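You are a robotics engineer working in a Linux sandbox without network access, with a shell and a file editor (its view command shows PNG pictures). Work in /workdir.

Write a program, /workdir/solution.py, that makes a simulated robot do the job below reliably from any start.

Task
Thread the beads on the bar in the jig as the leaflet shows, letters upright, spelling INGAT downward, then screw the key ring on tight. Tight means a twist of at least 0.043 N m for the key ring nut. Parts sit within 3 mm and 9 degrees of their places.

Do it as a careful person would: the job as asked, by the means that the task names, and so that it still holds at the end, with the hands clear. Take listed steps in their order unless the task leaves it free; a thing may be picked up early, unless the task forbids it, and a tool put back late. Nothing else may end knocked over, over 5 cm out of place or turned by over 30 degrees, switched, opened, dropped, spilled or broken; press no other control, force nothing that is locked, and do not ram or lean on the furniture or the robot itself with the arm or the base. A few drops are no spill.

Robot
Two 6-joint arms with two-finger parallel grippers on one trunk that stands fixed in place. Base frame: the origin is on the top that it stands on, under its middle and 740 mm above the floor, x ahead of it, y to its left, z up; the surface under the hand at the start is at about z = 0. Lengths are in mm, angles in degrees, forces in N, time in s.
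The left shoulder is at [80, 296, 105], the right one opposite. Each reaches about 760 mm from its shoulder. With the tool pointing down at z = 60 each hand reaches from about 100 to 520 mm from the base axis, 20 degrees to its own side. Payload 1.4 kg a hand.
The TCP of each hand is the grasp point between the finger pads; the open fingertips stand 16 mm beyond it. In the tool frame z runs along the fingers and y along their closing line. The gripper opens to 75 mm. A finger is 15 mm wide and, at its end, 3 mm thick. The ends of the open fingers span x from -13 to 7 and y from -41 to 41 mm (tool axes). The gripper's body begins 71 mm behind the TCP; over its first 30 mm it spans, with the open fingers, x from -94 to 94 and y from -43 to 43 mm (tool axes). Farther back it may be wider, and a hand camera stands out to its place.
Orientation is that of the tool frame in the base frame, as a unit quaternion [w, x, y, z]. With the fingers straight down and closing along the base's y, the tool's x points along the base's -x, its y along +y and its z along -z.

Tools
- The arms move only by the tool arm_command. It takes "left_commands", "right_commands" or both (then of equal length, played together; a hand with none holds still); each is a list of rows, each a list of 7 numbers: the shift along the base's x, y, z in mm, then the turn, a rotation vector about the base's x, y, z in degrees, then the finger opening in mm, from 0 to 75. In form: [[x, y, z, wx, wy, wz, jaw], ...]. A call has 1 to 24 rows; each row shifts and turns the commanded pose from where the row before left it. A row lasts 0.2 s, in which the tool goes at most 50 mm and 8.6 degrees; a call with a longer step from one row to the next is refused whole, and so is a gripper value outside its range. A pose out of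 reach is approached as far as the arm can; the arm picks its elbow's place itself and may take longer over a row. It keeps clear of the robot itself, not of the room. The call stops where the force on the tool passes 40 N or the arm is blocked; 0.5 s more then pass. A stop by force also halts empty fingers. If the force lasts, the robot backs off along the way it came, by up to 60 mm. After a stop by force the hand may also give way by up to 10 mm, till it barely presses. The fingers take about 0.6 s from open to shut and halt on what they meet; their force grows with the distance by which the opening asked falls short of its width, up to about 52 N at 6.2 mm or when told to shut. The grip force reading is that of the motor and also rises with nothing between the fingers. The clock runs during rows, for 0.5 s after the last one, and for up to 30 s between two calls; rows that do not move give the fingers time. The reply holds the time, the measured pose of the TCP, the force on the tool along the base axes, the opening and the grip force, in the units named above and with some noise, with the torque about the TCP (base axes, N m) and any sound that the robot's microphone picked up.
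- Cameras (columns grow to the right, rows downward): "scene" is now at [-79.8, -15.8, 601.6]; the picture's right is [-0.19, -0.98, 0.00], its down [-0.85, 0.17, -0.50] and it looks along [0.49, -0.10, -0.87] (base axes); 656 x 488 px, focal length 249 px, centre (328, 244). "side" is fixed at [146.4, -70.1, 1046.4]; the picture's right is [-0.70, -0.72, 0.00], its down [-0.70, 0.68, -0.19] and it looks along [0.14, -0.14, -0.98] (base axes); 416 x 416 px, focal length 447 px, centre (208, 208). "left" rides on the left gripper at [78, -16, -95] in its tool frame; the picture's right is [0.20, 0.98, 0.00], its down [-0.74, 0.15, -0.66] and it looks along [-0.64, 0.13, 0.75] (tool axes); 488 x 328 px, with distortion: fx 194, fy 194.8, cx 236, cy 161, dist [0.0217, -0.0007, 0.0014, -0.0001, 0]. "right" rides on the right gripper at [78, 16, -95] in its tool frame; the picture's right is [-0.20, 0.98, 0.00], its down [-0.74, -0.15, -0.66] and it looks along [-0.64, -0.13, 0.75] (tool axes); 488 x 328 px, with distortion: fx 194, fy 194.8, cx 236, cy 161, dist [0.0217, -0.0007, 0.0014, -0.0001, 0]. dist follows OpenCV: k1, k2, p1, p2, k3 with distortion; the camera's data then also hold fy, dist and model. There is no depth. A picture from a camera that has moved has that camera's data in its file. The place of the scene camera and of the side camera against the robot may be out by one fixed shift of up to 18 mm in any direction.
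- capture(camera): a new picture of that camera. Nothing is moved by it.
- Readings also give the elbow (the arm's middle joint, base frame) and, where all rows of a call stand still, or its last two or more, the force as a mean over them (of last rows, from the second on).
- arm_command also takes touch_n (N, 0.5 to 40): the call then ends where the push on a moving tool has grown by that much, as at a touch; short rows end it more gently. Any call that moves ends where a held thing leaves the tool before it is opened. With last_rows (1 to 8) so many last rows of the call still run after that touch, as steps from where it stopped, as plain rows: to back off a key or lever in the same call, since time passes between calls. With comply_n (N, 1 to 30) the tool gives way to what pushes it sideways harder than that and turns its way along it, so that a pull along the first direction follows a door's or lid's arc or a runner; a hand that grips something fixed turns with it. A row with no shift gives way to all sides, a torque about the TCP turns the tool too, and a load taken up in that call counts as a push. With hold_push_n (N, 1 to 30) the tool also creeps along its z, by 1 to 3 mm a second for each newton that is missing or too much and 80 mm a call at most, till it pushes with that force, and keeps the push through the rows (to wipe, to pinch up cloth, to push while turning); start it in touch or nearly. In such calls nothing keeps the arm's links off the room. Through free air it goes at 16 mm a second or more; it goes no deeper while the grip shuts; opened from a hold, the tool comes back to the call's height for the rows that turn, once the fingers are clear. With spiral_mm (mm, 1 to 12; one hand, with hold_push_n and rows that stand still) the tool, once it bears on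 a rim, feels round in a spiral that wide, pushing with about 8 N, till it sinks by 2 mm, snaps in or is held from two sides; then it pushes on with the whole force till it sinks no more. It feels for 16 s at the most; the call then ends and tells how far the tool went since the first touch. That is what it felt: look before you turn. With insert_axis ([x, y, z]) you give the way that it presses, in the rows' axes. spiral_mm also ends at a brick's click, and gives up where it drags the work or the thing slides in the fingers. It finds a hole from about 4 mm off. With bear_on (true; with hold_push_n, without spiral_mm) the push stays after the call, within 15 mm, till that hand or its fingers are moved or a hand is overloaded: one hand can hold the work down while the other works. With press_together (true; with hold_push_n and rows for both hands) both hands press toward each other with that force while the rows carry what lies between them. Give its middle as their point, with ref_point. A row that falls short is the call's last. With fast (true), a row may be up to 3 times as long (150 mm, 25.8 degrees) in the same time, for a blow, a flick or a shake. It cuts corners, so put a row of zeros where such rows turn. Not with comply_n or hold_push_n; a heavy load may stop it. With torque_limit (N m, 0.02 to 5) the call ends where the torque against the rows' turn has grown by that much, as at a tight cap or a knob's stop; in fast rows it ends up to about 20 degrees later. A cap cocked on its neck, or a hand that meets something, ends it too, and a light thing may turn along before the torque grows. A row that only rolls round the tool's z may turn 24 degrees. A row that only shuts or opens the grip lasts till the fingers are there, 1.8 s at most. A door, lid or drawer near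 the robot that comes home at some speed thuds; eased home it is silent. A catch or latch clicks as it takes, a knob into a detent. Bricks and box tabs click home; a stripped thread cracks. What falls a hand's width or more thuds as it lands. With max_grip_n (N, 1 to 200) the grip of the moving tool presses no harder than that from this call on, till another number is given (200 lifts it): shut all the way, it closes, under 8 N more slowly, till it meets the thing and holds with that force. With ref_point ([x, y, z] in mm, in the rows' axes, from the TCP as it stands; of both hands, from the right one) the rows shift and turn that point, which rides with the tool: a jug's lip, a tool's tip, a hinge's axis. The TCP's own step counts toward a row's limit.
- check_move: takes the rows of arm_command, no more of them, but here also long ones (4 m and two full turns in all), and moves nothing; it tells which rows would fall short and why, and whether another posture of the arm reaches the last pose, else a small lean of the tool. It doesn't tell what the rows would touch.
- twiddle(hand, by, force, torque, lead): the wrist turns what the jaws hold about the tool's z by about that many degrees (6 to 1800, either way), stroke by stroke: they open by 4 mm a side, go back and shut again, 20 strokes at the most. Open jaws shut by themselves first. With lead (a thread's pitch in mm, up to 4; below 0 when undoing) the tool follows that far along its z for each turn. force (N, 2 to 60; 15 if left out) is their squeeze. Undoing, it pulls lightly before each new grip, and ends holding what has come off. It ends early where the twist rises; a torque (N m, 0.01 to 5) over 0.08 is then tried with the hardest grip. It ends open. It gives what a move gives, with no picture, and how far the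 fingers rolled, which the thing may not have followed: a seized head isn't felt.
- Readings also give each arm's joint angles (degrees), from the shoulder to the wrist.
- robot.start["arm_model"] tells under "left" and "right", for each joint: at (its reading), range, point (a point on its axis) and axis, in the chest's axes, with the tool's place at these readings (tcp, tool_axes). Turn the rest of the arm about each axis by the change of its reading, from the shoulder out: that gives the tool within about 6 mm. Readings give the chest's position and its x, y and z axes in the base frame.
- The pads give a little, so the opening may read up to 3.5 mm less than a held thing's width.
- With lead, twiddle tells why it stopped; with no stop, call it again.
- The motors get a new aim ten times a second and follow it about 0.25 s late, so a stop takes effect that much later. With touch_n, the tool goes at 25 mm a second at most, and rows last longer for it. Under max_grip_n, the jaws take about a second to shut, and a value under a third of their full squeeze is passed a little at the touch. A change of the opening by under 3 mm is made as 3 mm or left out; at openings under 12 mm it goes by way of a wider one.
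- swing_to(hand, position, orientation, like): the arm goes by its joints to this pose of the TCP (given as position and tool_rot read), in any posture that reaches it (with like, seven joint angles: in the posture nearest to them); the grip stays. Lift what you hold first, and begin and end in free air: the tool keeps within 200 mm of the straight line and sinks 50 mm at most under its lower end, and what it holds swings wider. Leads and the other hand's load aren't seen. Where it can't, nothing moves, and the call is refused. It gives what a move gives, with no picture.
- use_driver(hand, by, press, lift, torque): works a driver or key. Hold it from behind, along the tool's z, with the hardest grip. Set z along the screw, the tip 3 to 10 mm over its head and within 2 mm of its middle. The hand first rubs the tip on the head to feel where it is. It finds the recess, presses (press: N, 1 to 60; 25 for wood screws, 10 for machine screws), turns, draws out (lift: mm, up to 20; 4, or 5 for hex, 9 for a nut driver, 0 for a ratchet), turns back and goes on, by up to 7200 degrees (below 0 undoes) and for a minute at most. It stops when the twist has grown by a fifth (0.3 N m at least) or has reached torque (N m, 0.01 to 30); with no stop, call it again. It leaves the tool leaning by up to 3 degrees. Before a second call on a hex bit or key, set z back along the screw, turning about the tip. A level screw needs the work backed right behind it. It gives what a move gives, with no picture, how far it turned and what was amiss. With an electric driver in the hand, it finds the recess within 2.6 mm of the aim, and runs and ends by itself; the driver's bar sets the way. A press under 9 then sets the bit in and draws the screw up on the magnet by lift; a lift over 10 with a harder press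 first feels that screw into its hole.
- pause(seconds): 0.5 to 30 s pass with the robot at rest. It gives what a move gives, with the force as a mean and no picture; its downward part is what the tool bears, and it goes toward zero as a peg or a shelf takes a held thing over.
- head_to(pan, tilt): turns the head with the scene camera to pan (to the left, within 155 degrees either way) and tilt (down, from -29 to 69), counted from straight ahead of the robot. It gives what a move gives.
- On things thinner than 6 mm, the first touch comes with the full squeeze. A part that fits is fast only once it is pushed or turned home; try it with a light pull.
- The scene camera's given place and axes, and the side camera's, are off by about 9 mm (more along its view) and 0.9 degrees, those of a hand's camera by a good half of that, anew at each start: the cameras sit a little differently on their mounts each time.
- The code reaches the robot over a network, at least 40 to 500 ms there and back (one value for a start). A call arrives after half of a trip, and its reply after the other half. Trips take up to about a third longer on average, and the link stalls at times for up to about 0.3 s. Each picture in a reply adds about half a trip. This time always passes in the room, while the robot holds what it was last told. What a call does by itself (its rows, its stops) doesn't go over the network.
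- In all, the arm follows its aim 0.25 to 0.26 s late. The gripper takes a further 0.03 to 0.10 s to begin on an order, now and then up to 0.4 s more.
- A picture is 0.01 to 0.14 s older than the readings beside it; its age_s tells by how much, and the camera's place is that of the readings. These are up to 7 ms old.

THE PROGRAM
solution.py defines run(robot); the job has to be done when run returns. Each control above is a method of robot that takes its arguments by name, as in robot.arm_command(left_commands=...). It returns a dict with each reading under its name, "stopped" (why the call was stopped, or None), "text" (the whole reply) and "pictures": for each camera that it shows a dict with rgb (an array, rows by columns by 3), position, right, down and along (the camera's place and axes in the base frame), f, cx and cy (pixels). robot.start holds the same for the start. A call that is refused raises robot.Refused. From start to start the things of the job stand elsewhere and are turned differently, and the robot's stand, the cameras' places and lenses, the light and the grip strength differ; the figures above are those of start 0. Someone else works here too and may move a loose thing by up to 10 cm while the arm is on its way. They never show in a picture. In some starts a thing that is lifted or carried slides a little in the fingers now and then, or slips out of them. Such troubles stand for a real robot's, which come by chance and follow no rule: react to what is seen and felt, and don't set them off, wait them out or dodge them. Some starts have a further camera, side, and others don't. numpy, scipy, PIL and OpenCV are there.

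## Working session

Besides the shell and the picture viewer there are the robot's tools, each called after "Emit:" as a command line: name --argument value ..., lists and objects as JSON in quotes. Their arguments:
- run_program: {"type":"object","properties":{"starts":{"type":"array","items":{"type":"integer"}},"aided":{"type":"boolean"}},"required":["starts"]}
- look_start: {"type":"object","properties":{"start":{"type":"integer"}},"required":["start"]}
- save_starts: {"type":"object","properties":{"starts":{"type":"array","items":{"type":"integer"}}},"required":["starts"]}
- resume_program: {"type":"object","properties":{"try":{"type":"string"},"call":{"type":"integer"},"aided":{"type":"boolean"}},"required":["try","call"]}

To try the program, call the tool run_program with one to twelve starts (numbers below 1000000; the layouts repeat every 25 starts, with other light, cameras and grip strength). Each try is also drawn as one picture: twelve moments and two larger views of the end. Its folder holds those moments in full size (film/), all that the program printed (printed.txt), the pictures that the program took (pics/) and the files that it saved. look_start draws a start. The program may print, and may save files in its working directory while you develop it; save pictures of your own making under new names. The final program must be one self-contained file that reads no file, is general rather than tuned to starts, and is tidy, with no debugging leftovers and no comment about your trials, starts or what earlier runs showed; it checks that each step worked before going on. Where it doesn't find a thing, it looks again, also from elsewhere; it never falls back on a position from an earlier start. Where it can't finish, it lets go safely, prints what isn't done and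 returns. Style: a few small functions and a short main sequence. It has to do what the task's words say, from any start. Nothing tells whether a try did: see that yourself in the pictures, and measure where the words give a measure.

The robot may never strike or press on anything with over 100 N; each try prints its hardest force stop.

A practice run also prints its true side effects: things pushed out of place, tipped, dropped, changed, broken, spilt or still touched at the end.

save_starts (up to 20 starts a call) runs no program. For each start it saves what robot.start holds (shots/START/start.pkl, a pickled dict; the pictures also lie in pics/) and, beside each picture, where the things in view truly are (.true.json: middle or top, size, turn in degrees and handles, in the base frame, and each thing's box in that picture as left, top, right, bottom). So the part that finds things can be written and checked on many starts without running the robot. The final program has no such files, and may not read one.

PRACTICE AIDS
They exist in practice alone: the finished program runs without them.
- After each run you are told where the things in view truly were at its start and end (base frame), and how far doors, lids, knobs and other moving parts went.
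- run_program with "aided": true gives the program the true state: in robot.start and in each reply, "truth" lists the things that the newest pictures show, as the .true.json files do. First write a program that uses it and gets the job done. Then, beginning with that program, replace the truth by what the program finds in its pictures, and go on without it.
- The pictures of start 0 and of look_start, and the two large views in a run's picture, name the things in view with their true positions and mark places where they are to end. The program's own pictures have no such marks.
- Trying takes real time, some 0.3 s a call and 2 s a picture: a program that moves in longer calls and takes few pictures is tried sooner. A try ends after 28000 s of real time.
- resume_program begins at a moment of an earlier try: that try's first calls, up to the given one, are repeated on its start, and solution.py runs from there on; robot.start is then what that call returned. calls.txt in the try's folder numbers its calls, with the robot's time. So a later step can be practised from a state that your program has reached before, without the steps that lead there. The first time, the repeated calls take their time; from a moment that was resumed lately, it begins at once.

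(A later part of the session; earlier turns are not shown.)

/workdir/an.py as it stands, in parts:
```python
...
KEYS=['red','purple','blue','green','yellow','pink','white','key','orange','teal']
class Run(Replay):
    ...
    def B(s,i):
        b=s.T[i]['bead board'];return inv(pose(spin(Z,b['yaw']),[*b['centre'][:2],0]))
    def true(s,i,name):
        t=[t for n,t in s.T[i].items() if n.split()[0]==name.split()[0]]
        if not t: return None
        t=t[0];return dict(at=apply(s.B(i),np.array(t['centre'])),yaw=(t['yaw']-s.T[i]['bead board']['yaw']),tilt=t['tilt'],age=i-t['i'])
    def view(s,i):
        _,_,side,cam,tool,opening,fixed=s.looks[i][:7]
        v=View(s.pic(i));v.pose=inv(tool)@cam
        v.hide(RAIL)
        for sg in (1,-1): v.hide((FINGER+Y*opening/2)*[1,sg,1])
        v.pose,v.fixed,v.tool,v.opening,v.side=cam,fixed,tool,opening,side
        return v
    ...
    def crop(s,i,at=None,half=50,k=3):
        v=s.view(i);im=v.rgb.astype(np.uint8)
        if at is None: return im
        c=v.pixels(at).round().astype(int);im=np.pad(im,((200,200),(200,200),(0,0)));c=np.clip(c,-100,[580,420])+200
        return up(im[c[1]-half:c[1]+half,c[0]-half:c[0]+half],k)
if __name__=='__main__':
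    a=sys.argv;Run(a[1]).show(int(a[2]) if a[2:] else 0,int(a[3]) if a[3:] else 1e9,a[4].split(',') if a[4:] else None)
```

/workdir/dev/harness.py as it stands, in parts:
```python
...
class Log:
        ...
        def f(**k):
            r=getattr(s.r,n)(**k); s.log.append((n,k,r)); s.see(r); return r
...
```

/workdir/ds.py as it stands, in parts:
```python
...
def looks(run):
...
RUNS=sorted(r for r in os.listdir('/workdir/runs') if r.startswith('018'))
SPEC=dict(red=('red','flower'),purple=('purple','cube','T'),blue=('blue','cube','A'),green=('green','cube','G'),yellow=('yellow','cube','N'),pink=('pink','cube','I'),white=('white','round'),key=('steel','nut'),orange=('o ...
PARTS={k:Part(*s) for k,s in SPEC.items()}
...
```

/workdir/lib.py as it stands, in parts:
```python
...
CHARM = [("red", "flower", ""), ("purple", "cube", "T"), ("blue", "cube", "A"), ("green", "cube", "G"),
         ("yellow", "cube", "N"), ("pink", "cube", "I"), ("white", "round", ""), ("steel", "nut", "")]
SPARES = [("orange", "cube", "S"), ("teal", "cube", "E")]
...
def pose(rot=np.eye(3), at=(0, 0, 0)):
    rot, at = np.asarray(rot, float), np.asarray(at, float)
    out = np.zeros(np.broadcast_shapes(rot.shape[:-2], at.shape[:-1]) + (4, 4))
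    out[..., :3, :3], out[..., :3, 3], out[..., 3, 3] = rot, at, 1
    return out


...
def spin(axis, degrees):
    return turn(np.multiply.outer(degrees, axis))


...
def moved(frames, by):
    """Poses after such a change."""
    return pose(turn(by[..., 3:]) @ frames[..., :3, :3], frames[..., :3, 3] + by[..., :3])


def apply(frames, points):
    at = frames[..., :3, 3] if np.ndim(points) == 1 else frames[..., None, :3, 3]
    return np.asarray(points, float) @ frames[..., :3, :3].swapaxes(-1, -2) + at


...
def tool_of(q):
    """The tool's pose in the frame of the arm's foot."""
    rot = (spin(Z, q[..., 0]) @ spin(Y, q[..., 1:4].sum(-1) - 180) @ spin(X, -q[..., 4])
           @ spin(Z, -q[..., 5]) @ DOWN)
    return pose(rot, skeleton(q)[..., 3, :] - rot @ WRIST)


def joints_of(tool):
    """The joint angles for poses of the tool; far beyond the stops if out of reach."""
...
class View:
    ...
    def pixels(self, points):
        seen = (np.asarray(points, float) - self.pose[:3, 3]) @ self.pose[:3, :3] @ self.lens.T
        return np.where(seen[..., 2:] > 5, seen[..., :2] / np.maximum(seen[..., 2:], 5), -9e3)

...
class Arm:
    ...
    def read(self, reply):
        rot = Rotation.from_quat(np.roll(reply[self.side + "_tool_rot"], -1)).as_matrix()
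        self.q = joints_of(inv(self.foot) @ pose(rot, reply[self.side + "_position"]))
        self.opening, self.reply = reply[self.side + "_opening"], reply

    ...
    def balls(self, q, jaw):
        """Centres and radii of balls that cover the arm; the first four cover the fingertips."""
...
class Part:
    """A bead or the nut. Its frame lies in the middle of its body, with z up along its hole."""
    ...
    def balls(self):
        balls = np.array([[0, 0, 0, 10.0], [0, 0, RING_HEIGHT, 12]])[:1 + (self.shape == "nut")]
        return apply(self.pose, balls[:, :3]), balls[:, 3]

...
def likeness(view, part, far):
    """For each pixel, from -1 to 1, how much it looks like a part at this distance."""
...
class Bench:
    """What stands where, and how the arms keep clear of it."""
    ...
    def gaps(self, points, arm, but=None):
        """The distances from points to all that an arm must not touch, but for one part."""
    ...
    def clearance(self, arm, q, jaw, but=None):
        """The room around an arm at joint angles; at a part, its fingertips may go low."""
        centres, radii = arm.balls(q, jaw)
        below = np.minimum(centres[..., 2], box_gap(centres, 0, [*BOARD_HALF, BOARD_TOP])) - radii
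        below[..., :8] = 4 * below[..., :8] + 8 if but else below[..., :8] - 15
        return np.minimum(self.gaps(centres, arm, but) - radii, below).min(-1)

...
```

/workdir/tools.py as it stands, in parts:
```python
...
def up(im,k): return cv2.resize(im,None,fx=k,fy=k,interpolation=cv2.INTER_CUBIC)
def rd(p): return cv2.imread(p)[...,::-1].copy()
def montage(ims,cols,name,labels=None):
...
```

View /workdir/runs/019_start10/film.png

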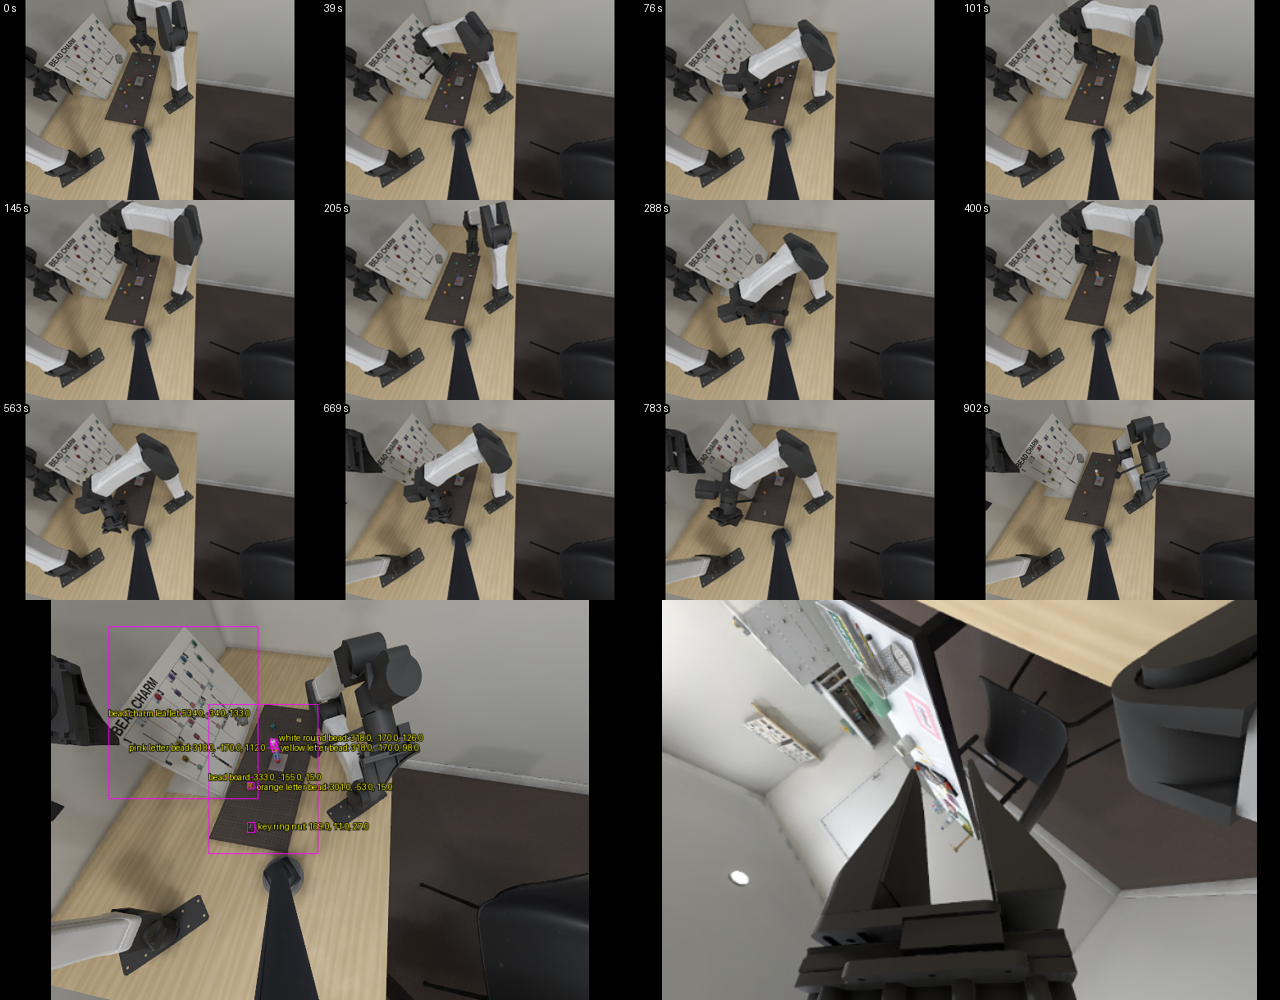

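```bash
cd /workdir && python3 an.py 019_start10 255 720 | cut -c1-130 | grep -v "locate key ring False" | head -120; cat > v1.py <<'E'
from an import *
R=Run(sys.argv[1]);ids=list(map(int,sys.argv[2:]))
montage([R.crop(i) for i in ids],3,'m',ids)
E
python3 v1.py 019_start10 139 155 165 290 365 433
```

```text
254-255F spot pink bead e[-0.5  0.1 -0.1] tilt 0/0 dyaw -3 
253-258 take opening 13.6 
260-261F spot pink bead e[-1.3 -0.9  0.2] tilt 0/1 dyaw 0 
260-261F check_load 1.0 held [ 0.7 -0.  12.7] e[-1.5 -0.9  0.2] tilt 0/1 dyaw 0 
263-264F spot pink bead e[-0.6 -0.6 -0.1] tilt 3/3 dyaw -0 
263-264F check_load 0.4 held [ 0.4 -0.  12.5] e[-0.7 -0.6 -0.1] tilt 3/3 dyaw -0 
269-270F spot pink bead e[-0.9 -0.8  0. ] tilt 2/3 dyaw -0 
269-270F check_load 0.1 held [ 0.5 -0.  12.5] e[-1.1 -0.8  0. ] tilt 2/3 dyaw -0 
258-272 thread  
249-272 bring_on_bar  
274-274F examine white bead True [-112.5  -66.7   15. ] e[-1.4  0.5  0. ] tilt 0/0 dyaw 33 
272-274F find white bead None [-112.5  -66.7   15. ] e[-1.4  0.5  0. ] tilt 0/0 dyaw 33 
274-274F best_plan ease 8.0 threads True jaw 30.0 
276-276F examine white bead True [-112.5  -66.7   15. ] e[-1.4  0.5  0. ] tilt 0/0 dyaw 30 
274-276F approach white bead True [-112.5  -66.7   15. ] e[-1.4  0.5  0. ] tilt 0/0 dyaw 30 
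277-278F spot white bead e[-1.4  0.5  0. ] tilt 0/0 dyaw 30 
276-281 take opening 15.2 
282-283F spot white bead e[-1.5  0.4 -1. ] tilt 1/1 dyaw 28 
282-283F check_load 0.0 held [ 1.2 -0.  13.4] e[-1.3  0.4 -1. ] tilt 1/1 dyaw 28 
289-290F spot white bead  Trouble('the white bead is not where it should be')
289-290F check_load None held [ 1.2 -0.  13.4] e[-1.  -0.3 -0.7] tilt 2/2 dyaw 27 Trouble('the white bead is not where it should b
281-290F thread  Trouble('the white bead is not where it should be')
292-293F spot white bead e[-2.7 -0.4 -0.1] tilt 0/0 dyaw 28 
292-293F check_load 0.4 held [ 0.7 -0.  13.4] e[-1.4 -0.  -0.1] tilt 0/0 dyaw 28 
291-304 set_down  
290-304 free_hand  
306-306F examine white bead True [-180.3   33.9   15. ] e[-1.4  0.7  0. ] tilt 0/0 dyaw 13 
304-306F find white bead None [-180.3   33.9   15. ] e[-1.4  0.7  0. ] tilt 0/0 dyaw 13 
306-306F best_plan ease 8.0 threads True jaw 30.0 
308-308F examine white bead True [-180.2   33.8   15. ] e[-1.3  0.6  0. ] tilt 0/0 dyaw 18 
306-308F approach white bead True [-180.2   33.8   15. ] e[-1.3  0.6  0. ] tilt 0/0 dyaw 18 
309-310F spot white bead e[-1.   0.6 -0. ] tilt 0/0 dyaw 18 
308-324 take opening 15.6 
325-326F spot white bead e[-0.9  1.1 -1.4] tilt 0/1 dyaw 17 
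325-326F check_load 1.0 held [ 0.9 -0.  12.9] e[-0.8  1.1 -1.4] tilt 0/1 dyaw 17 
338-339F spot white bead e[-1.1  1.4 -1.1] tilt 3/4 dyaw 18 
338-339F check_load 0.2 held [ 1. -0. 13.] e[-1.2  1.4 -1.1] tilt 3/4 dyaw 18 
355-356F spot white bead e[-0.9  1.5 -1.4] tilt 4/4 dyaw 17 
355-356F check_load 0.4 held [ 1.3 -0.  13.3] e[-0.7  1.6 -1.4] tilt 4/4 dyaw 17 
324-358 thread  
272-358 bring_on_bar  
360-360F examine key ring True [ 66.6 -77.7  14.8] e[-0.4 -0.3 -0.2] tilt 90/90 dyaw -4 
358-360F find key ring None [ 66.6 -77.7  14.8] e[-0.4 -0.3 -0.2] tilt 90/90 dyaw -4 
360-360F best_plan ease 7.3 threads False jaw 27.0 
363-363u examine key ring True [ 66.  -77.6  14.8] e[-0.5 -0.3 -0.2] tilt 90/90 dyaw -1 
360-363u approach key ring True [ 66.  -77.6  14.8] e[-0.5 -0.3 -0.2] tilt 90/90 dyaw -1 
364-365u spot key ring  Trouble('the key ring is not where it should be')
363-365u take opening 26.6 Trouble('the key ring is not where it should be')
365-367 free_hand  
369-369F examine key ring True [ 66.  -77.6  14.8] e[-0.5 -0.3 -0.2] tilt 90/90 dyaw -1 
367-369F find key ring None [ 66.  -77.6  14.8] e[-0.5 -0.3 -0.2] tilt 90/90 dyaw -1 
369-369F best_plan ease 7.8 threads False jaw 27.0 
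371-371u examine key ring True [ 65.1 -77.3  14.8] e[-1.1 -0.2 -0.2] tilt 90/90 dyaw 1 
369-371u approach key ring True [ 65.1 -77.3  14.8] e[-1.1 -0.2 -0.2] tilt 90/90 dyaw 1 
372-373u spot key ring  Trouble('the key ring is not where it should be')
371-373u take opening 26.6 Trouble('the key ring is not where it should be')
373-375 free_hand  
377-377F examine key ring True [ 65.1 -77.3  14.8] e[-1.1 -0.2 -0.2] tilt 90/90 dyaw 1 
375-377F find key ring None [ 65.1 -77.3  14.8] e[-1.1 -0.2 -0.2] tilt 90/90 dyaw 1 
377-377F best_plan ease 7.9 threads False jaw 27.0 
379-379u examine key ring True [ 66.3 -77.7  14.8] e[-0.3 -0.4 -0.2] tilt 90/90 dyaw -1 
377-379u approach key ring True [ 66.3 -77.7  14.8] e[-0.3 -0.4 -0.2] tilt 90/90 dyaw -1 
380-381u spot key ring e[-0.  -0.7 -0.7] tilt 90/90 dyaw -1 
379-395 take opening 13.0 
397-398F spot key ring  Trouble('the key ring is not where it should be')
397-398F check_load None held [ 3.3 -0.  11.8] e[0.1 0.4 0.6] tilt 10/10 dyaw -2 Trouble('the key ring is not where it should be')
395-407 set_down  
410-410F examine key ring True [158.9 -82.7  17.5] e[-4.9 -3.8  0.3] tilt 39/0 dyaw 37 
407-410F find key ring None [158.9 -82.7  17.5] e[-4.9 -3.8  0.3] tilt 39/0 dyaw 37 
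410-410F best_plan ease 7.5 threads False jaw 27.0 
412-412F examine key ring True [160.3 -82.5  17.5] e[-3.2 -1.8  1.3] tilt 32/0 dyaw 13 
410-412F approach key ring False [160.3 -82.5  17.5] e[-3.2 -1.8  1.3] tilt 32/0 dyaw 13 
412-412F best_plan ease 6.8 threads False jaw 27.0 
414-414F examine key ring True [160.3 -82.5  17.5] e[-3.2 -1.8  1.3] tilt 32/0 dyaw 13 
412-414F approach key ring True [160.3 -82.5  17.5] e[-3.2 -1.8  1.3] tilt 32/0 dyaw 13 
415-416F spot key ring e[-4.  -2.6 -0.3] tilt 32/0 dyaw 13 
414-419 take opening 13.2 
421-422F spot key ring e[ 6.1  2.6 -0.5] tilt 1/30 dyaw 16 
421-422F check_load 2.9 held [ 2.8  0.  14.2] e[ 6.3  2.  -0.5] tilt 1/30 dyaw 16 
419-427 set_down  
429-429F examine key ring True [-234.1    5.4   17.6] e[ 2.6 -4.1 -0.4] tilt 44/0 dyaw 47 
427-429F find key ring None [-234.1    5.4   17.6] e[ 2.6 -4.1 -0.4] tilt 44/0 dyaw 47 
429-429F best_plan ease 6.4 threads False jaw 27.0 
431-431F examine key ring True [-233.6    4.4   17.1] e[ 1.9 -1.5  1.7] tilt 23/0 dyaw 29 
429-431F approach key ring False [-233.6    4.4   17.1] e[ 1.9 -1.5  1.7] tilt 23/0 dyaw 29 
431-431F best_plan ease 8.0 threads False jaw 33.17022804397658 
433-433F examine key ring False [-233.6    4.4   17.1] e[ 1.9 -1.5  1.7] tilt 23/0 dyaw 29 
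431-433F approach key ring None [-233.6    4.4   17.1] e[ 1.9 -1.5  1.7] tilt 23/0 dyaw 29 Trouble('the key ring has moved')
433-435 free_hand  
438-438F examine key ring True [-234.3    1.9   17.1] e[ 7.6 -6.9 -4.3] tilt 64/0 dyaw 31 
435-438F find key ring None [-234.3    1.9   17.1] e[ 7.6 -6.9 -4.3] tilt 64/0 dyaw 31 
438-438F best_plan ease 6.5 threads False jaw 27.0 
440-440F examine key ring False [-234.3    1.9   17.1] e[ 7.6 -6.9 -4.3] tilt 64/0 dyaw 31 
438-440F approach key ring None [-234.3    1.9   17.1] e[ 7.6 -6.9 -4.3] tilt 64/0 dyaw 31 Trouble('the key ring has moved')
440-442 free_hand  
444-444F examine key ring True [-233.     3.8   17.3] e[ 1.3 -3.   1.6] tilt 26/0 dyaw 26 
442-444F find key ring None [-233.     3.8   17.3] e[ 1.3 -3.   1.6] tilt 26/0 dyaw 26 
444-444F best_plan ease 8.0 threads False jaw 32.99743443629028 
446-446F examine key ring False [-233.     3.8   17.3] e[ 1.3 -3.   1.6] tilt 26/0 dyaw 26 
444-446F approach key ring None [-233.     3.8   17.3] e[ 1.3 -3.   1.6] tilt 26/0 dyaw 26 Trouble('the key ring has moved')
446-448 free_hand  
450-450F examine key ring False [-233.     3.8   17.3] e[ 1.3 -3.   1.6] tilt 26/0 dyaw 26 
452-452F locate key ring True [-397.7  -81.3   14.9] e[-175.8  -80.3  -16.8] tilt 112/0 dyaw 66 
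454-454u examine key ring False [-397.7  -81.3   14.9] e[-175.8  -80.3  -16.8] tilt 112/0 dyaw 66 
454-454u locate key ring True [-434.6   51.2    7.8] e[-213.7   50.5  -21.3] tilt 100/0 dyaw 89 
456-456u examine key ring True [-439.3   44.2   23. ] e[-215.2   41.4  -12.4] tilt 132/0 dyaw 76 
448-456u find key ring None [-439.3   44.2   23. ] e[-215.2   41.4  -12.4] tilt 132/0 dyaw 76 
456-456u best_plan ease 3.8 threads False jaw 27.0 
459-459u examine key ring False [-439.3   44.2   23. ] e[-215.2   41.4  -12.4] tilt 132/0 dyaw 76 
456-459u approach key ring None [-439.3   44.2   23. ] e[-215.2   41.4  -12.4] tilt 132/0 dyaw 76 Trouble('the key ring has moved'
459-461 free_hand  
463-463u examine key ring True [-447.9   42.    19.5] e[-225.1   45.3  -12.5] tilt 113/0 dyaw -68 
461-463u find key ring None [-447.9   42.    19.5] e[-225.1   45.3  -12.5] tilt 113/0 dyaw -68 
463-463u best_plan ease 4.9 threads False jaw 27.0 
465-465u examine key ring True [-453.7   42.5   15. ] e[-230.8   47.7  -14.5] tilt 101/0 dyaw 80 
463-465u approach key ring False [-453.7   42.5   15. ] e[-230.8   47.7  -14.5] tilt 101/0 dyaw 80 
465-465u best_plan ease 0.1 threads False jaw 27.0 
467-467u examine key ring True [-456.1   44.8   14.9] e[-232.    51.8  -13.9] tilt 98/0 dyaw -14 
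465-467u approach key ring False [-456.1   44.8   14.9] e[-232.    51.8  -13.9] tilt 98/0 dyaw -14 
467-467u best_plan ease -inf threads False jaw None 
```

View /workdir/tmp/m.png

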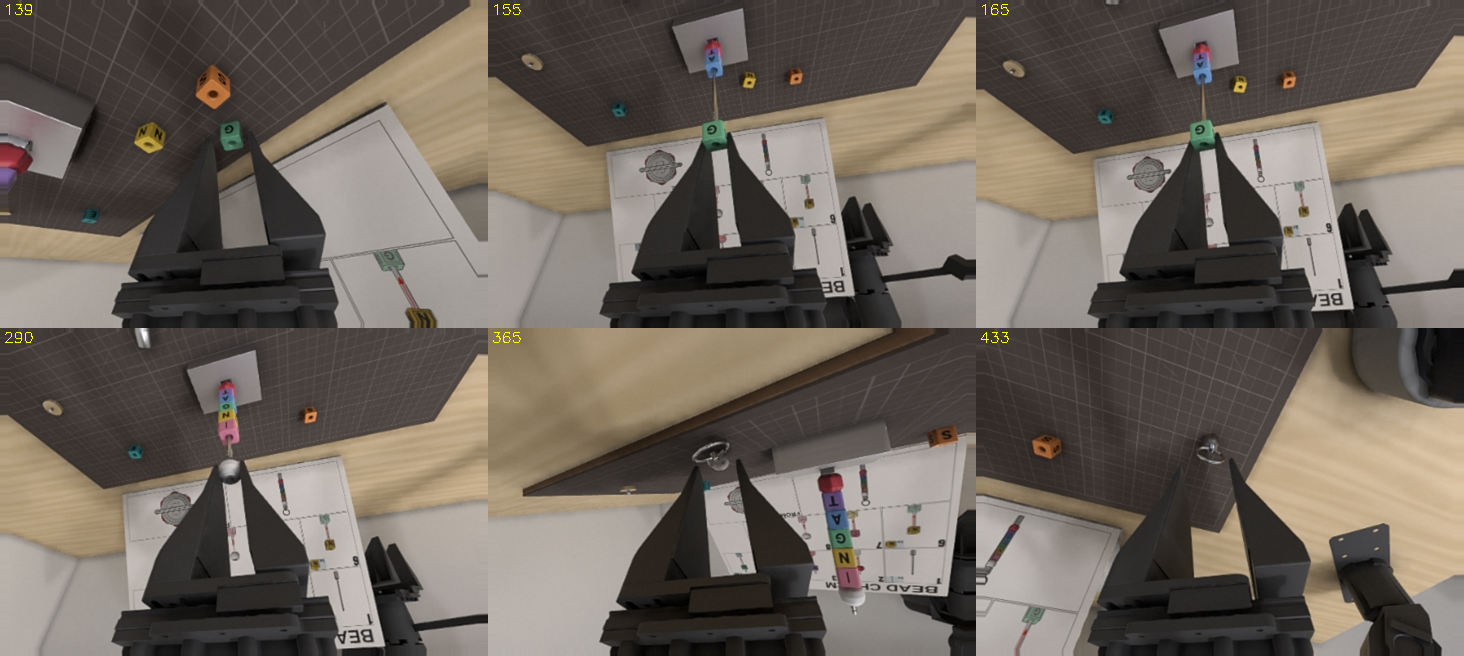

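```bash
cd /workdir && cat >> an.py <<'E'
SPEC=dict(zip(KEYS,CHARM+SPARES))
PARTS={k:Part(*s) for k,s in SPEC.items()}
class FakeArm:
    def __init__(s,v): s.v=v;s.balance=0;s.side=v.side
    def look(s): return s.v
def bench_of(R):
    if not hasattr(R,'bench'): R.bench=Bench(R);R.balance={}
    return R.bench
def full_view(R,i):
    b=bench_of(R);b.threaded=sum(1 for n in R.calls if n[2]=='thread' and not n[7] and n[0]<i)
    v=R.view(i);a=FakeArm(v)
    if not v.fixed:
        js=[j for j in R.looks if j<i and R.looks[j][6] and R.looks[j][2]==v.side]
        if js: a.balance=full_view(R,js[-1]).balance
    v=b.look(a);v.balance=a.balance;return v
def zoom(v,img,at,half=32,k=4):
    c=np.clip(v.pixels(at).round().astype(int),-100,[580,420])+200
    if img.ndim==2: img=np.dstack([np.clip(127+127*img,0,255)]*3)
    im=np.pad(img.astype(np.uint8),((200,200),(200,200),(0,0)))
    return up(im[c[1]-half:c[1]+half,c[0]-half:c[0]+half],k)
E
python3 - <<'E'
s=open('/workdir/an.py').read()
i=s.index("if __name__");j=s.index("SPEC=dict")
open('/workdir/an.py','w').write(s[:i]+s[j:]+s[i:j])
E
cat > v2.py <<'E'
from an import *
R=Run(sys.argv[1]);key=sys.argv[2];ids=list(map(int,sys.argv[3:]));a=[];b=[]
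for i in ids:
    v=full_view(R,i);at=R.true(i,key)['at'];p=PARTS[key]
    a.append(zoom(v,255*(v.rgb/255)**0.7,at,24,4));b.append(zoom(v,likeness(v,p,norm(v.pose[:3,3]-at)),at,24,4))
n=min(8,len(ids));ims=[];lab=[]
for k in range(0,len(ids),n):
    pad=[0*a[0]]*(n-len(a[k:k+n]));ims+=a[k:k+n]+pad+b[k:k+n]+pad;lab+=ids[k:k+n]+['']*(len(pad)+n)
montage(ims,n,'m',lab)
E
python3 v2.py 019_start10 key 360 363 365 381 398 410 412 416 422 429 431 433 438 440 444 450
```

```text
Traceback (most recent call last):
  File "/workdir/v2.py", line 4, in <module>
    v=full_view(R,i);at=R.true(i,key)['at'];p=PARTS[key]
  File "/workdir/an.py", line 66, in full_view
    v=b.look(a);v.balance=a.balance;return v
      ^^^^^^
AttributeError: 'function' object has no attribute 'look'
```

View /workdir/tmp/m.png

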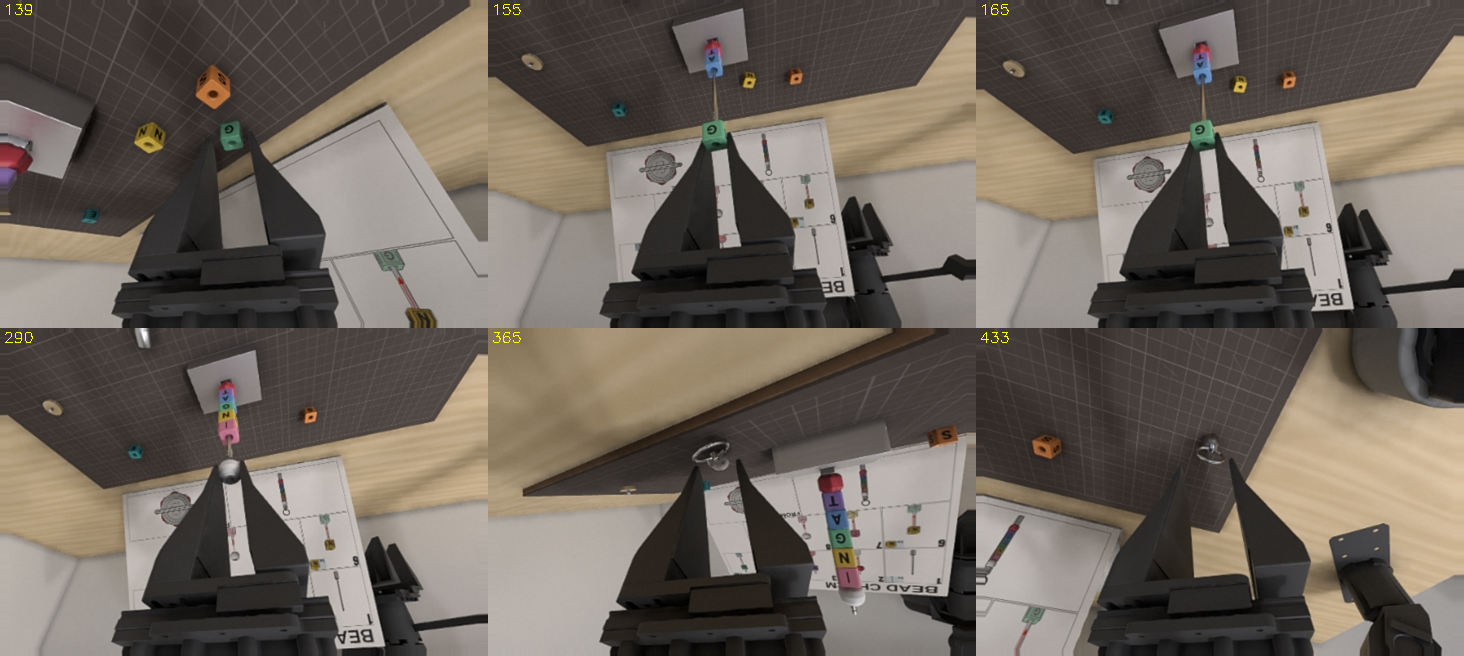

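```bash
cd /workdir && sed -i "s/if not hasattr(R,'bench'): R.bench=Bench(R);R.balance={}/if 'bench' not in R.__dict__: R.bench=Bench(R)/" an.py && python3 v2.py 019_start10 key 360 363 365 381 398 410 412 416 422 429 431 433 438 440 444 450
```

```text
(no output)
```

View /workdir/tmp/m.png

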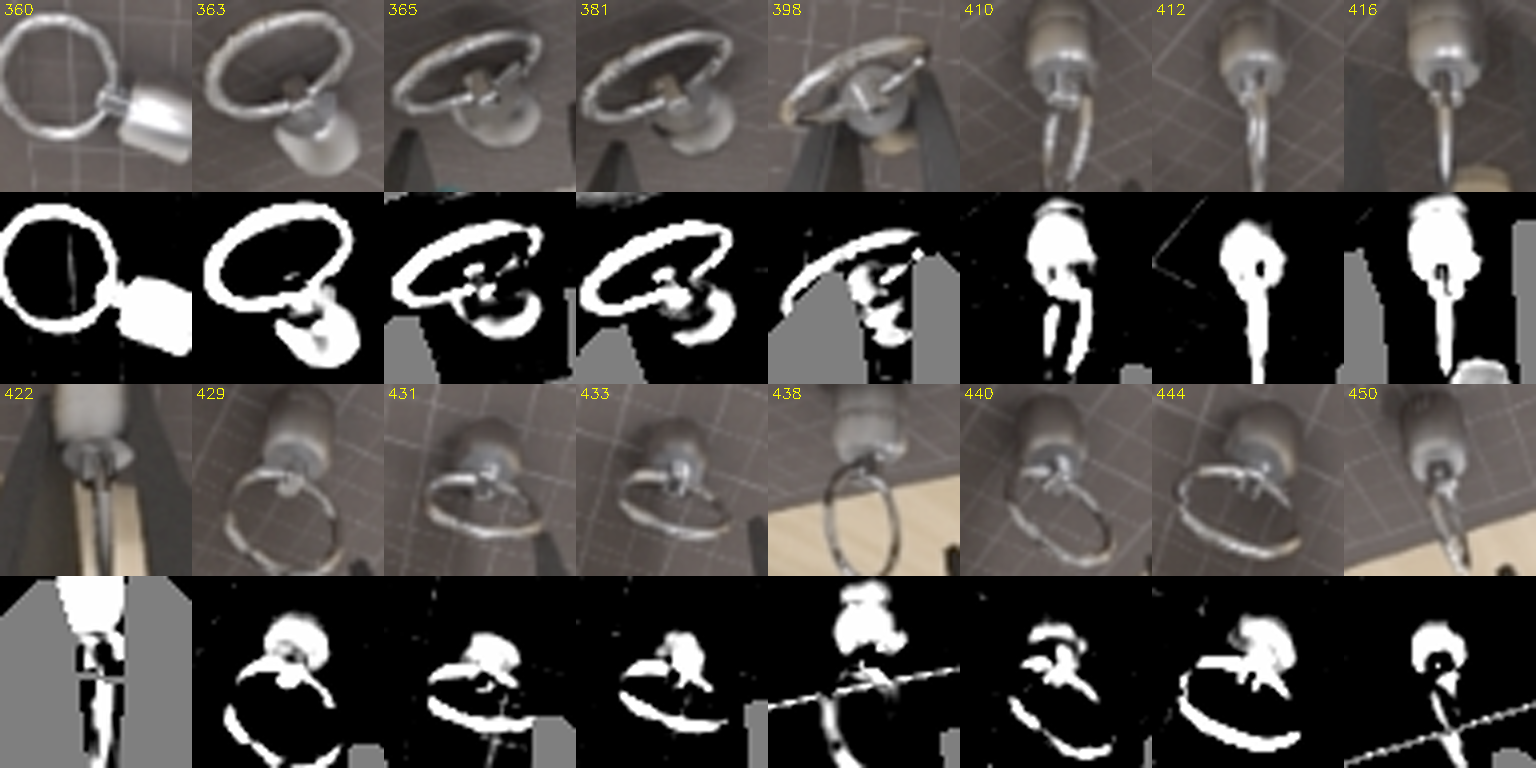

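```bash
cd /workdir && cat > v3.py <<'E'
from an import *
R=Run(sys.argv[1]);last=None
for i,T in enumerate(R.T):
    s=[(n,T[n]['centre'],T[n]['yaw']) for n in ('bead charm leaflet','bead board','orange letter bead','teal letter bead','pin cushion') if n in T]
    if s!=last and i: print(i,[x for x in s if x not in last])
    last=s
for i,(n,k,r) in enumerate(R.log):
    if i and n=='arm_command':
        side='left' if 'left_commands' in k else 'right'
        ex=[l for l in r['text'].split('\n') if not l.split(':')[0] in r and l.strip() and 'allow' not in l]
        if r['stopped'] or ex and 'max_grip' not in str(k) or len(sys.argv)>2 and int(sys.argv[2])<=i<=int(sys.argv[3]): print(i,side,len(k[side+'_commands']),r[side+'_joint angles'],r[side+'_ft_force'],r['stopped'],str(ex)[:150])
E
python3 v3.py 019_start10 690 714 | cut -c1-260 | head -50; python3 an.py 019_start10 467 720 hand_over,find,take,set_down,free_hand| cut -c1-150
```

```text
152 [('bead board', [332.0, -155.0, 15.0], -45.0)]
320 [('bead board', [333.0, -155.0, 15.0], -45.0)]
403 [('teal letter bead', [478.0, -237.0, 15.0], -55.0)]
470 [('bead charm leaflet', [534.0, -34.0, 133.0], -42.0)]
690 right 24 [172.4, -79.9, 0.0, 119.1, 87.7, 96.5, -66.8] [0.2, 0.7, 1.8] None []
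691 right 12 [172.4, -79.9, 0.0, 119.2, 87.7, 96.5, -66.8] [0.5, 0.9, 1.6] None []
693 right 24 [172.4, -79.9, 0.0, 119.2, 87.7, 96.5, -66.8] [1.0, 1.5, 0.1] None []
694 right 15 [172.3, -80.0, 0.0, 119.4, 87.7, 96.4, -67.0] [-0.2, -0.1, 1.0] None []
696 right 24 [172.3, -80.0, 0.0, 119.4, 87.7, 96.4, -67.4] [0.4, 0.0, 0.5] None []
697 right 16 [172.3, -80.0, 0.0, 119.4, 87.7, 96.3, -67.5] [0.6, 0.5, 1.3] None []
699 right 24 [172.1, -80.0, 0.0, 119.4, 87.7, 96.1, -68.1] [0.6, 1.8, 2.0] None []
700 right 11 [172.1, -80.1, 0.0, 119.4, 87.7, 96.0, -68.3] [0.8, 1.1, 0.9] None []
702 right 24 [172.1, -80.1, 0.0, 119.5, 87.7, 96.0, -68.3] [0.7, 0.5, 0.2] None []
703 right 13 [172.1, -80.1, 0.0, 119.5, 87.7, 96.0, -68.3] [-0.1, 0.3, 2.1] None []
705 right 24 [172.0, -80.1, 0.0, 119.5, 87.7, 96.0, -68.3] [-0.6, 0.9, 1.9] None []
706 right 18 [171.6, -80.1, 0.0, 119.5, 87.7, 95.6, -68.5] [0.6, 1.5, 1.3] None []
708 right 24 [171.5, -80.1, 0.0, 119.5, 87.7, 95.6, -68.6] [-0.4, 0.7, 1.8] None []
709 right 10 [171.6, -80.3, 0.0, 119.8, 87.7, 95.6, -68.5] [1.3, 1.0, 1.1] None []
711 right 24 [171.5, -80.3, 0.0, 119.9, 87.7, 95.5, -68.6] [0.3, 1.2, 1.9] None []
712 right 12 [171.0, -80.5, 0.0, 120.0, 87.7, 95.2, -68.8] [1.0, 1.3, 0.8] None []
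714 right 2 [171.0, -80.5, 0.0, 120.0, 87.7, 95.2, -68.8] [0.7, 1.0, 1.1] None []
467-485 hand_over  Trouble('the key ring has moved')
485-487 free_hand  
487-514F find key ring None [-171.  -248.2    9. ] e[  67.  -250.    -6.3] tilt 22/0 dyaw 59 
520-522F find key ring None [-172.7 -249.     8.2] e[  63.  -249.1   -6.5] tilt 12/0 dyaw 60 
524-540 take opening 0.0 Trouble('the fingers do not close well on the key ring')
540-542 free_hand  
542-544F find key ring None [-172.4 -249.9    8.1] e[  63.4 -250.4   -6.6] tilt 12/0 dyaw 58 
546-562 take opening 0.0 Trouble('the fingers do not close well on the key ring')
562-564 free_hand  
564-566F find key ring None [-173.8 -249.7    7. ] e[  59.6 -251.1   -7.4] tilt 0/0 dyaw 56 
568-571F take opening 27.1 Trouble('the key ring has moved')
571-573 free_hand  
573-591u find key ring None [-454.4   62.4    6.8] e[-212.1   69.8  -20.2] tilt 90/0 dyaw -46 
591-597 hand_over  Trouble('the key ring has moved')
597-599 free_hand  
599-601u find key ring None [-458.5   54.7   22.7] e[-234.9   54.4  -12.1] tilt 128/0 dyaw -67 
610-625 take opening 0.0 Trouble('the fingers do not close well on the key ring')
603-627 hand_over  Trouble('the fingers do not close well on the key ring')
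627-629 free_hand  
629-713u find key ring None  none Trouble('the key ring is not to be found')
713-714 free_hand  Trouble('out of reach')
```

```bash
cd /workdir && python3 v3.py 019_start10 455 472 | cut -c1-200 | head -24;  python3 v3.py 019_start10 655 688 | cut -c1-200 | sed -n 5,30p; python3 - <<'E'
from an import *
R=Run('019_start10');b=bench_of(R);print(b.leaflet[:3,3],[a.stand[:2,3] for a in b.arms])
print([(i,R.T[i]['bead charm leaflet']['i']) for i in range(440,472,3)])
for i in range(655,690):
    if i in R.looks: print(i,R.looks[i][6],R.looks[i][4][:3,3])
E
```

```text
152 [('bead board', [332.0, -155.0, 15.0], -45.0)]
320 [('bead board', [333.0, -155.0, 15.0], -45.0)]
403 [('teal letter bead', [478.0, -237.0, 15.0], -55.0)]
470 [('bead charm leaflet', [534.0, -34.0, 133.0], -42.0)]
455 right 24 [81.8, 24.5, 0.0, 97.1, 24.1, 72.5, -11.9] [0.2, 0.3, 1.1] None []
457 right 24 [78.1, 11.4, 0.0, 95.2, 28.1, 85.9, 57.0] [-0.1, -2.2, -0.5] None []
458 right 16 [83.2, 33.0, 0.0, 74.6, 61.2, 87.9, 107.0] [-1.1, -2.9, -0.9] None []
460 right 2 [83.3, 33.0, 0.0, 74.6, 61.5, 88.0, 107.6] [0.6, -2.4, -0.9] None []
461 right 5 [83.2, 32.9, 0.0, 67.6, 67.8, 87.9, 107.5] [0.2, -1.6, -2.4] None []
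462 right 24 [80.8, 32.3, 0.0, 77.9, 45.8, 69.7, -12.2] [0.4, 0.5, 0.9] None []
464 right 9 [81.3, 30.4, 0.0, 85.8, 36.1, 69.1, -13.4] [1.2, 2.8, 0.6] None []
466 right 7 [81.4, 30.3, 0.0, 85.9, 36.0, 69.1, -13.5] [0.6, 2.4, 1.0] None []
468 right 24 [8.1, -0.1, 0.0, 66.6, 74.3, 85.0, -3.3] [0.6, -1.2, -1.4] None []
469 right 3 [-0.9, -4.2, 0.0, 63.7, 79.7, 87.3, -1.9] [-0.3, 0.0, -1.4] None []
470 left 21 [55.9, -10.2, 0.0, 97.3, 79.0, 86.6, 49.9] [1.5, -0.7, 1.5] None []
472 left 15 [68.7, 16.2, 0.0, 83.4, 75.9, 76.7, 4.9] [-0.6, 1.2, -1.0] None []
655 right 24 [172.2, -78.7, 0.0, 116.4, 87.7, 97.9, -57.9] [-0.8, -0.2, 1.7] None []
656 right 8 [172.9, -78.7, 0.0, 116.4, 87.7, 98.1, -58.0] [0.5, -0.2, 0.0] None []
658 right 24 [172.8, -78.7, 0.0, 116.4, 87.7, 98.1, -58.1] [0.0, 0.5, 1.1] None []
659 right 13 [173.0, -78.7, 0.0, 116.4, 87.7, 98.1, -58.5] [0.6, -1.3, 1.2] None []
661 right 24 [172.9, -78.7, 0.0, 116.6, 87.7, 98.1, -58.8] [-0.1, 1.3, 1.7] None []
662 right 10 [172.8, -79.1, 0.0, 117.0, 87.7, 98.1, -59.5] [1.1, 0.7, 1.7] None []
664 right 24 [172.8, -79.3, 0.0, 117.6, 87.7, 97.8, -61.9] [0.5, -0.4, 1.1] None []
665 right 12 [173.0, -79.3, 0.0, 117.6, 87.7, 97.8, -62.2] [0.1, -0.2, 0.9] None []
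667 right 24 [172.9, -79.4, 0.0, 117.8, 87.7, 97.7, -63.1] [0.3, 0.7, 1.5] None []
668 right 10 [172.9, -79.4, 0.0, 117.8, 87.7, 97.7, -63.3] [0.7, 1.5, 3.1] None []
670 right 24 [172.7, -79.4, 0.0, 117.9, 87.7, 97.3, -63.7] [0.4, 1.5, 1.4] None []
671 right 17 [172.7, -79.4, 0.0, 117.9, 87.7, 97.2, -63.8] [0.0, 0.3, 1.3] None []
673 right 24 [172.8, -79.4, 0.0, 117.9, 87.7, 97.2, -63.8] [0.9, 0.4, 0.9] None []
674 right 5 [172.6, -79.4, 0.0, 118.1, 87.7, 97.1, -64.4] [0.3, 0.7, 2.1] None []
676 right 20 [172.9, -79.5, 0.0, 118.3, 87.7, 97.0, -64.8] [0.0, -1.3, 1.0] None []
678 right 24 [172.9, -79.5, 0.0, 118.4, 87.7, 96.9, -64.8] [-0.6, 0.4, 1.0] None []
679 right 10 [172.9, -79.5, 0.0, 118.4, 87.7, 96.9, -64.8] [-0.6, -0.3, 1.0] None []
681 right 24 [172.9, -79.5, 0.0, 118.4, 87.7, 96.9, -64.8] [0.1, 0.1, -0.1] None []
682 right 14 [172.9, -79.6, 0.0, 118.6, 87.7, 96.9, -65.0] [0.8, -0.9, 1.2] None []
684 right 24 [172.7, -79.7, 0.0, 118.8, 87.7, 97.0, -65.6] [0.1, 0.7, 2.3] None []
685 right 6 [172.7, -79.7, 0.0, 118.9, 87.7, 97.0, -65.9] [1.2, 1.1, 0.6] None []
687 right 24 [172.4, -79.7, 0.0, 119.0, 87.7, 96.6, -66.7] [0.2, 0.8, 1.3] None []
688 right 7 [172.5, -79.9, 0.0, 119.0, 87.7, 96.6, -66.8] [0.6, 0.4, 1.4] None []
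[ 53.4 153.1   0. ] [array([ -95. , -293.2]), array([-523. ,  127.3])]
[(440, 440), (443, 443), (446, 446), (449, 449), (452, 452), (455, 455), (458, 458), (461, 461), (464, 464), (467, 467), (470, 470)]
657 False [-158.3 -275.3  223. ]
660 False [-158.8 -275.   223.3]
663 False [-158.8 -274.5  221. ]
666 False [-160.3 -276.2  219.3]
669 False [-160.7 -276.4  219.1]
672 False [-160.7 -277.1  218.7]
675 False [-161.  -277.4  217.9]
677 False [-161.4 -278.   216.9]
680 False [-161.3 -278.1  216.7]
683 False [-161.3 -278.4  215.9]
686 False [-161.9 -278.2  214.8]
689 False [-161.4 -278.8  214.7]
```

```bash
cd /workdir && python3 v3.py 019_start10 627 655 | cut -c1-200 | sed -n 5,30p; python3 - <<'E'
from an import *
R=Run('019_start10');b=bench_of(R)
l=R.T[467]['bead charm leaflet'];print(l);print(b.leaflet, R.B(467)@pose(spin(Z,l['yaw']),[*l['centre'][:2],0])@pose(at=[0,-96,0]))
a=b.arms[1];k=R.log[470][1];rows=np.array(k['left_commands'])
T=tool_of(a.q)
for r in rows[:14]:
    T=moved(T,r[:6]);q=joints_of(T);c,rad=a.balls(q,75);L=apply(inv(b.leaflet),c);j=(b.gaps(c,a)-rad).argmin()
    print(q,b.clearance(a,q,75).round(1),j,L[j],rad[j])
E
```

```text
627 left 8 [43.3, -3.9, 0.0, 62.9, 80.6, 95.0, 3.5] [-1.1, 1.9, -1.6] None []
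628 right 2 [0.3, -2.1, 0.0, 65.4, 79.5, 91.8, 5.6] [-0.4, 0.4, -0.2] None []
629 right 4 [0.2, 4.4, 0.0, 52.6, 86.1, 91.9, 5.6] [-1.1, 0.6, -3.3] None []
630 right 24 [50.2, 19.7, 0.0, 82.1, 40.3, 73.5, -8.2] [0.3, 0.6, 0.4] None []
631 right 12 [54.1, 20.4, 0.0, 84.6, 37.2, 71.9, -9.4] [0.4, 0.6, 1.6] None []
633 right 8 [54.1, 20.4, 0.0, 84.6, 36.8, 71.9, -9.4] [0.7, 0.1, 1.0] None []
635 right 20 [54.1, 20.4, 0.0, 84.6, 36.8, 71.9, -9.4] [-0.1, 0.0, 1.1] None []
637 right 5 [54.1, 20.4, 0.0, 84.6, 36.8, 71.8, -9.4] [0.4, 0.6, 0.8] None []
639 right 18 [54.1, 20.4, 0.0, 84.8, 36.7, 71.8, -9.7] [2.0, 0.6, 2.2] None []
641 right 10 [54.2, 20.4, 0.0, 85.3, 36.6, 71.8, -9.7] [1.1, 0.9, 1.6] None []
643 right 5 [54.1, 20.4, 0.0, 86.3, 56.1, 74.4, -0.1] [2.1, 1.2, 1.1] None []
645 right 24 [88.5, -71.8, 0.0, 114.0, 40.3, 80.7, -10.9] [1.3, -0.4, 1.4] None []
646 right 19 [87.1, -70.9, 0.0, 120.9, 41.9, 74.3, -6.8] [0.2, -1.0, -0.1] None []
648 right 24 [144.9, -75.3, 0.0, 114.6, 86.4, 83.9, -60.3] [-0.3, 0.9, -1.0] None []
649 right 24 [145.0, -75.6, 0.0, 114.6, 86.6, 84.1, -61.1] [-0.5, -0.8, -0.1] None []
650 right 14 [168.9, -77.8, 0.0, 115.3, 87.7, 96.8, -57.6] [-0.4, -1.0, 1.7] None []
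652 right 24 [169.1, -78.0, 0.0, 115.4, 87.7, 97.2, -57.6] [-0.7, -0.5, 0.6] None []
653 right 7 [172.2, -78.7, 0.0, 116.4, 87.7, 97.8, -57.9] [0.3, -0.2, 1.4] None []
655 right 24 [172.2, -78.7, 0.0, 116.4, 87.7, 97.9, -57.9] [-0.8, -0.2, 1.7] None []
{'name': 'bead charm leaflet', 'centre': [543.0, -21.0, 133.0], 'size': [420.0, 193.0, 265.0], 'yaw': -47.0, 'tilt': 0, 'foot_top_z': [0.0, 265.0], 'i': 467}
[[  1.    0.    0.   53.4]
 [ -0.    1.    0.  153.1]
 [  0.    0.    1.    0. ]
 [  0.    0.    0.    1. ]] [[  1.    0.    0.   50.4]
 [ -0.    1.    0.  147.3]
 [  0.    0.    1.    0. ]
 [  0.    0.    0.    1. ]]
[-12.9  23.3  76.8  81.1   1.7 -13.2] -35.3 23 [-199.7  157.6  176.2] 16.0
[-13.7  21.5  79.3  80.7   2.6 -14.8] -31.9 23 [-203.1  148.2  176.6] 16.0
[-14.5  19.7  81.8  80.4   3.6 -16.5] -28.1 23 [-206.9  138.9  176.7] 16.0
[-15.3  17.9  84.3  80.1   4.5 -18.1] -24.0 23 [-211.   129.7  176.6] 16.0
[-16.1  16.2  86.8  79.8   5.4 -19.7] -19.5 23 [-215.5  120.5  176.1] 16.0
[-16.9  14.4  89.3  79.5   6.4 -21.4] -14.7 23 [-220.3  111.5  175.5] 16.0
[-17.7  12.6  91.8  79.2   7.3 -23. ] -9.6 23 [-225.4  102.7  174.5] 16.0
[-17.7  12.6  91.8  79.2   7.3 -23. ] -9.6 23 [-225.4  102.7  174.5] 16.0
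[-20.7  10.8  92.3  79.1   7.  -25.1] -12.6 23 [-222.4   85.5  182.6] 16.0
[-23.6   9.   92.8  79.1   6.6 -27.3] 5.6 23 [-220.6   68.4  190.6] 16.0
[-26.6   7.1  93.3  79.    6.2 -29.4] 14.0 26 [-251.2   60.9  214.4] 25.0
[-29.5   5.3  93.8  78.9   5.9 -31.5] 32.2 26 [-251.7   44.3  221.8] 25.0
[-32.5   3.5  94.3  78.9   5.5 -33.7] 45.9 27 [-289.9   61.4  223.6] 25.0
[-35.4   1.7  94.8  78.8   5.2 -35.8] 47.8 27 [-291.8   46.   230.2] 25.0
```

```bash
cd /workdir && python3 - <<'E'
from an import *
R=Run('019_start10');b=bench_of(R)
for i in (631,633,635,641,643,645,646,648):
    r=R.log[i][2];rows=np.array(R.log[i][1]['right_commands']);print(i,rows.sum(0)[:6],r['right_position'],r['left_position'],{k:v for k,v in r.items() if not k.startswith(('left','right','chest','head','text','truth','pictures'))})
print(R.log[635][2]['text'][-900:])
import glob
fs=[f for f in sorted(glob.glob('shots/*/pics/*side.png'))][:6]
montage([up(rd(f),1.2) for f in fs],3,'m',[f.split('/')[1] for f in fs])
E
```

```text
631 [-259.    83.6 -108.     4.1    2.4   44.1] [301.5, 110.2, 135.6] [288.2, 101.3, 334.9] {'stopped': None, 'clock': 840.1}
633 [-203.7    1.3   -0.6  -11.6    1.2   33.9] [302.1, 111.1, 136.4] [288.2, 101.4, 335.0] {'stopped': None, 'clock': 841.3}
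635 [-163.7  -38.2    5.7  -32.1   17.7  -11. ] [302.1, 111.1, 136.2] [288.2, 101.5, 335.0] {'stopped': None, 'clock': 842.4}
641 [ -82.3 -111.    12.4  -29.8   21.9  -24.2] [300.8, 109.7, 131.8] [288.2, 101.6, 335.1] {'stopped': None, 'clock': 845.4}
643 [-50.  -78.7 -22.6 -20.1  15.4 -11.6] [253.7, 43.1, 103.1] [287.5, 102.3, 334.5] {'stopped': None, 'clock': 847.2}
645 [-206.5 -199.4  295.2   77.1  -37.1   36.3] [44.6, -167.2, 397.7] [287.7, 102.3, 334.8] {'stopped': None, 'clock': 853.5}
646 [ -41.4   26.3 -298.4  -87.5    8.1   -1. ] [27.9, -144.4, 343.5] [287.8, 102.4, 334.9] {'stopped': None, 'clock': 855.8}
648 [  17.4 -116.2  -97.9    7.6  -61.    75.1] [23.9, -249.9, 239.9] [287.9, 102.4, 335.0] {'stopped': None, 'clock': 861.0}
tion: [288.2, 101.5, 335.0]
left_tool_rot: [0.332, 0.302, 0.888, -0.099]
left_ft_force: [-0.5, 0.5, -2.2]
left_torque: [-0.02, 0.0, -0.02]
left_opening: 0.0
left_gripper_force: 39.6
left_joint angles: [43.2, -3.9, 0.0, 62.8, 80.9, 95.0, 3.9]
left_elbow: [61.9, 298.3, 367.9]
right_position: [302.1, 111.1, 136.2]
right_tool_rot: [0.242, -0.535, 0.767, 0.26]
right_ft_force: [-0.1, 0.0, 1.1]
right_torque: [-0.05, 0.02, -0.04]
right_opening: 30.1
right_gripper_force: 0.1
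right_joint angles: [54.1, 20.4, 0.0, 84.6, 36.8, 71.9, -9.4]
right_elbow: [126.0, -208.9, 351.9]
right hand out of reach, approached as far as the arm can: row 1 (row 1: the arm would meet the other arm; short by 14.0 mm and 1.0 degrees)
right joints allow a turn about the tool's z of: [130.0, 0.0]
chest position: [0.0, -0.2, 105.0]
chest axes: [[1.0, 0.0, 0.0], [0.0, 1.0, 0.0], [0.0, 0.0, 1.0]]
head pan, tilt: [-35.5, 63.4]
```

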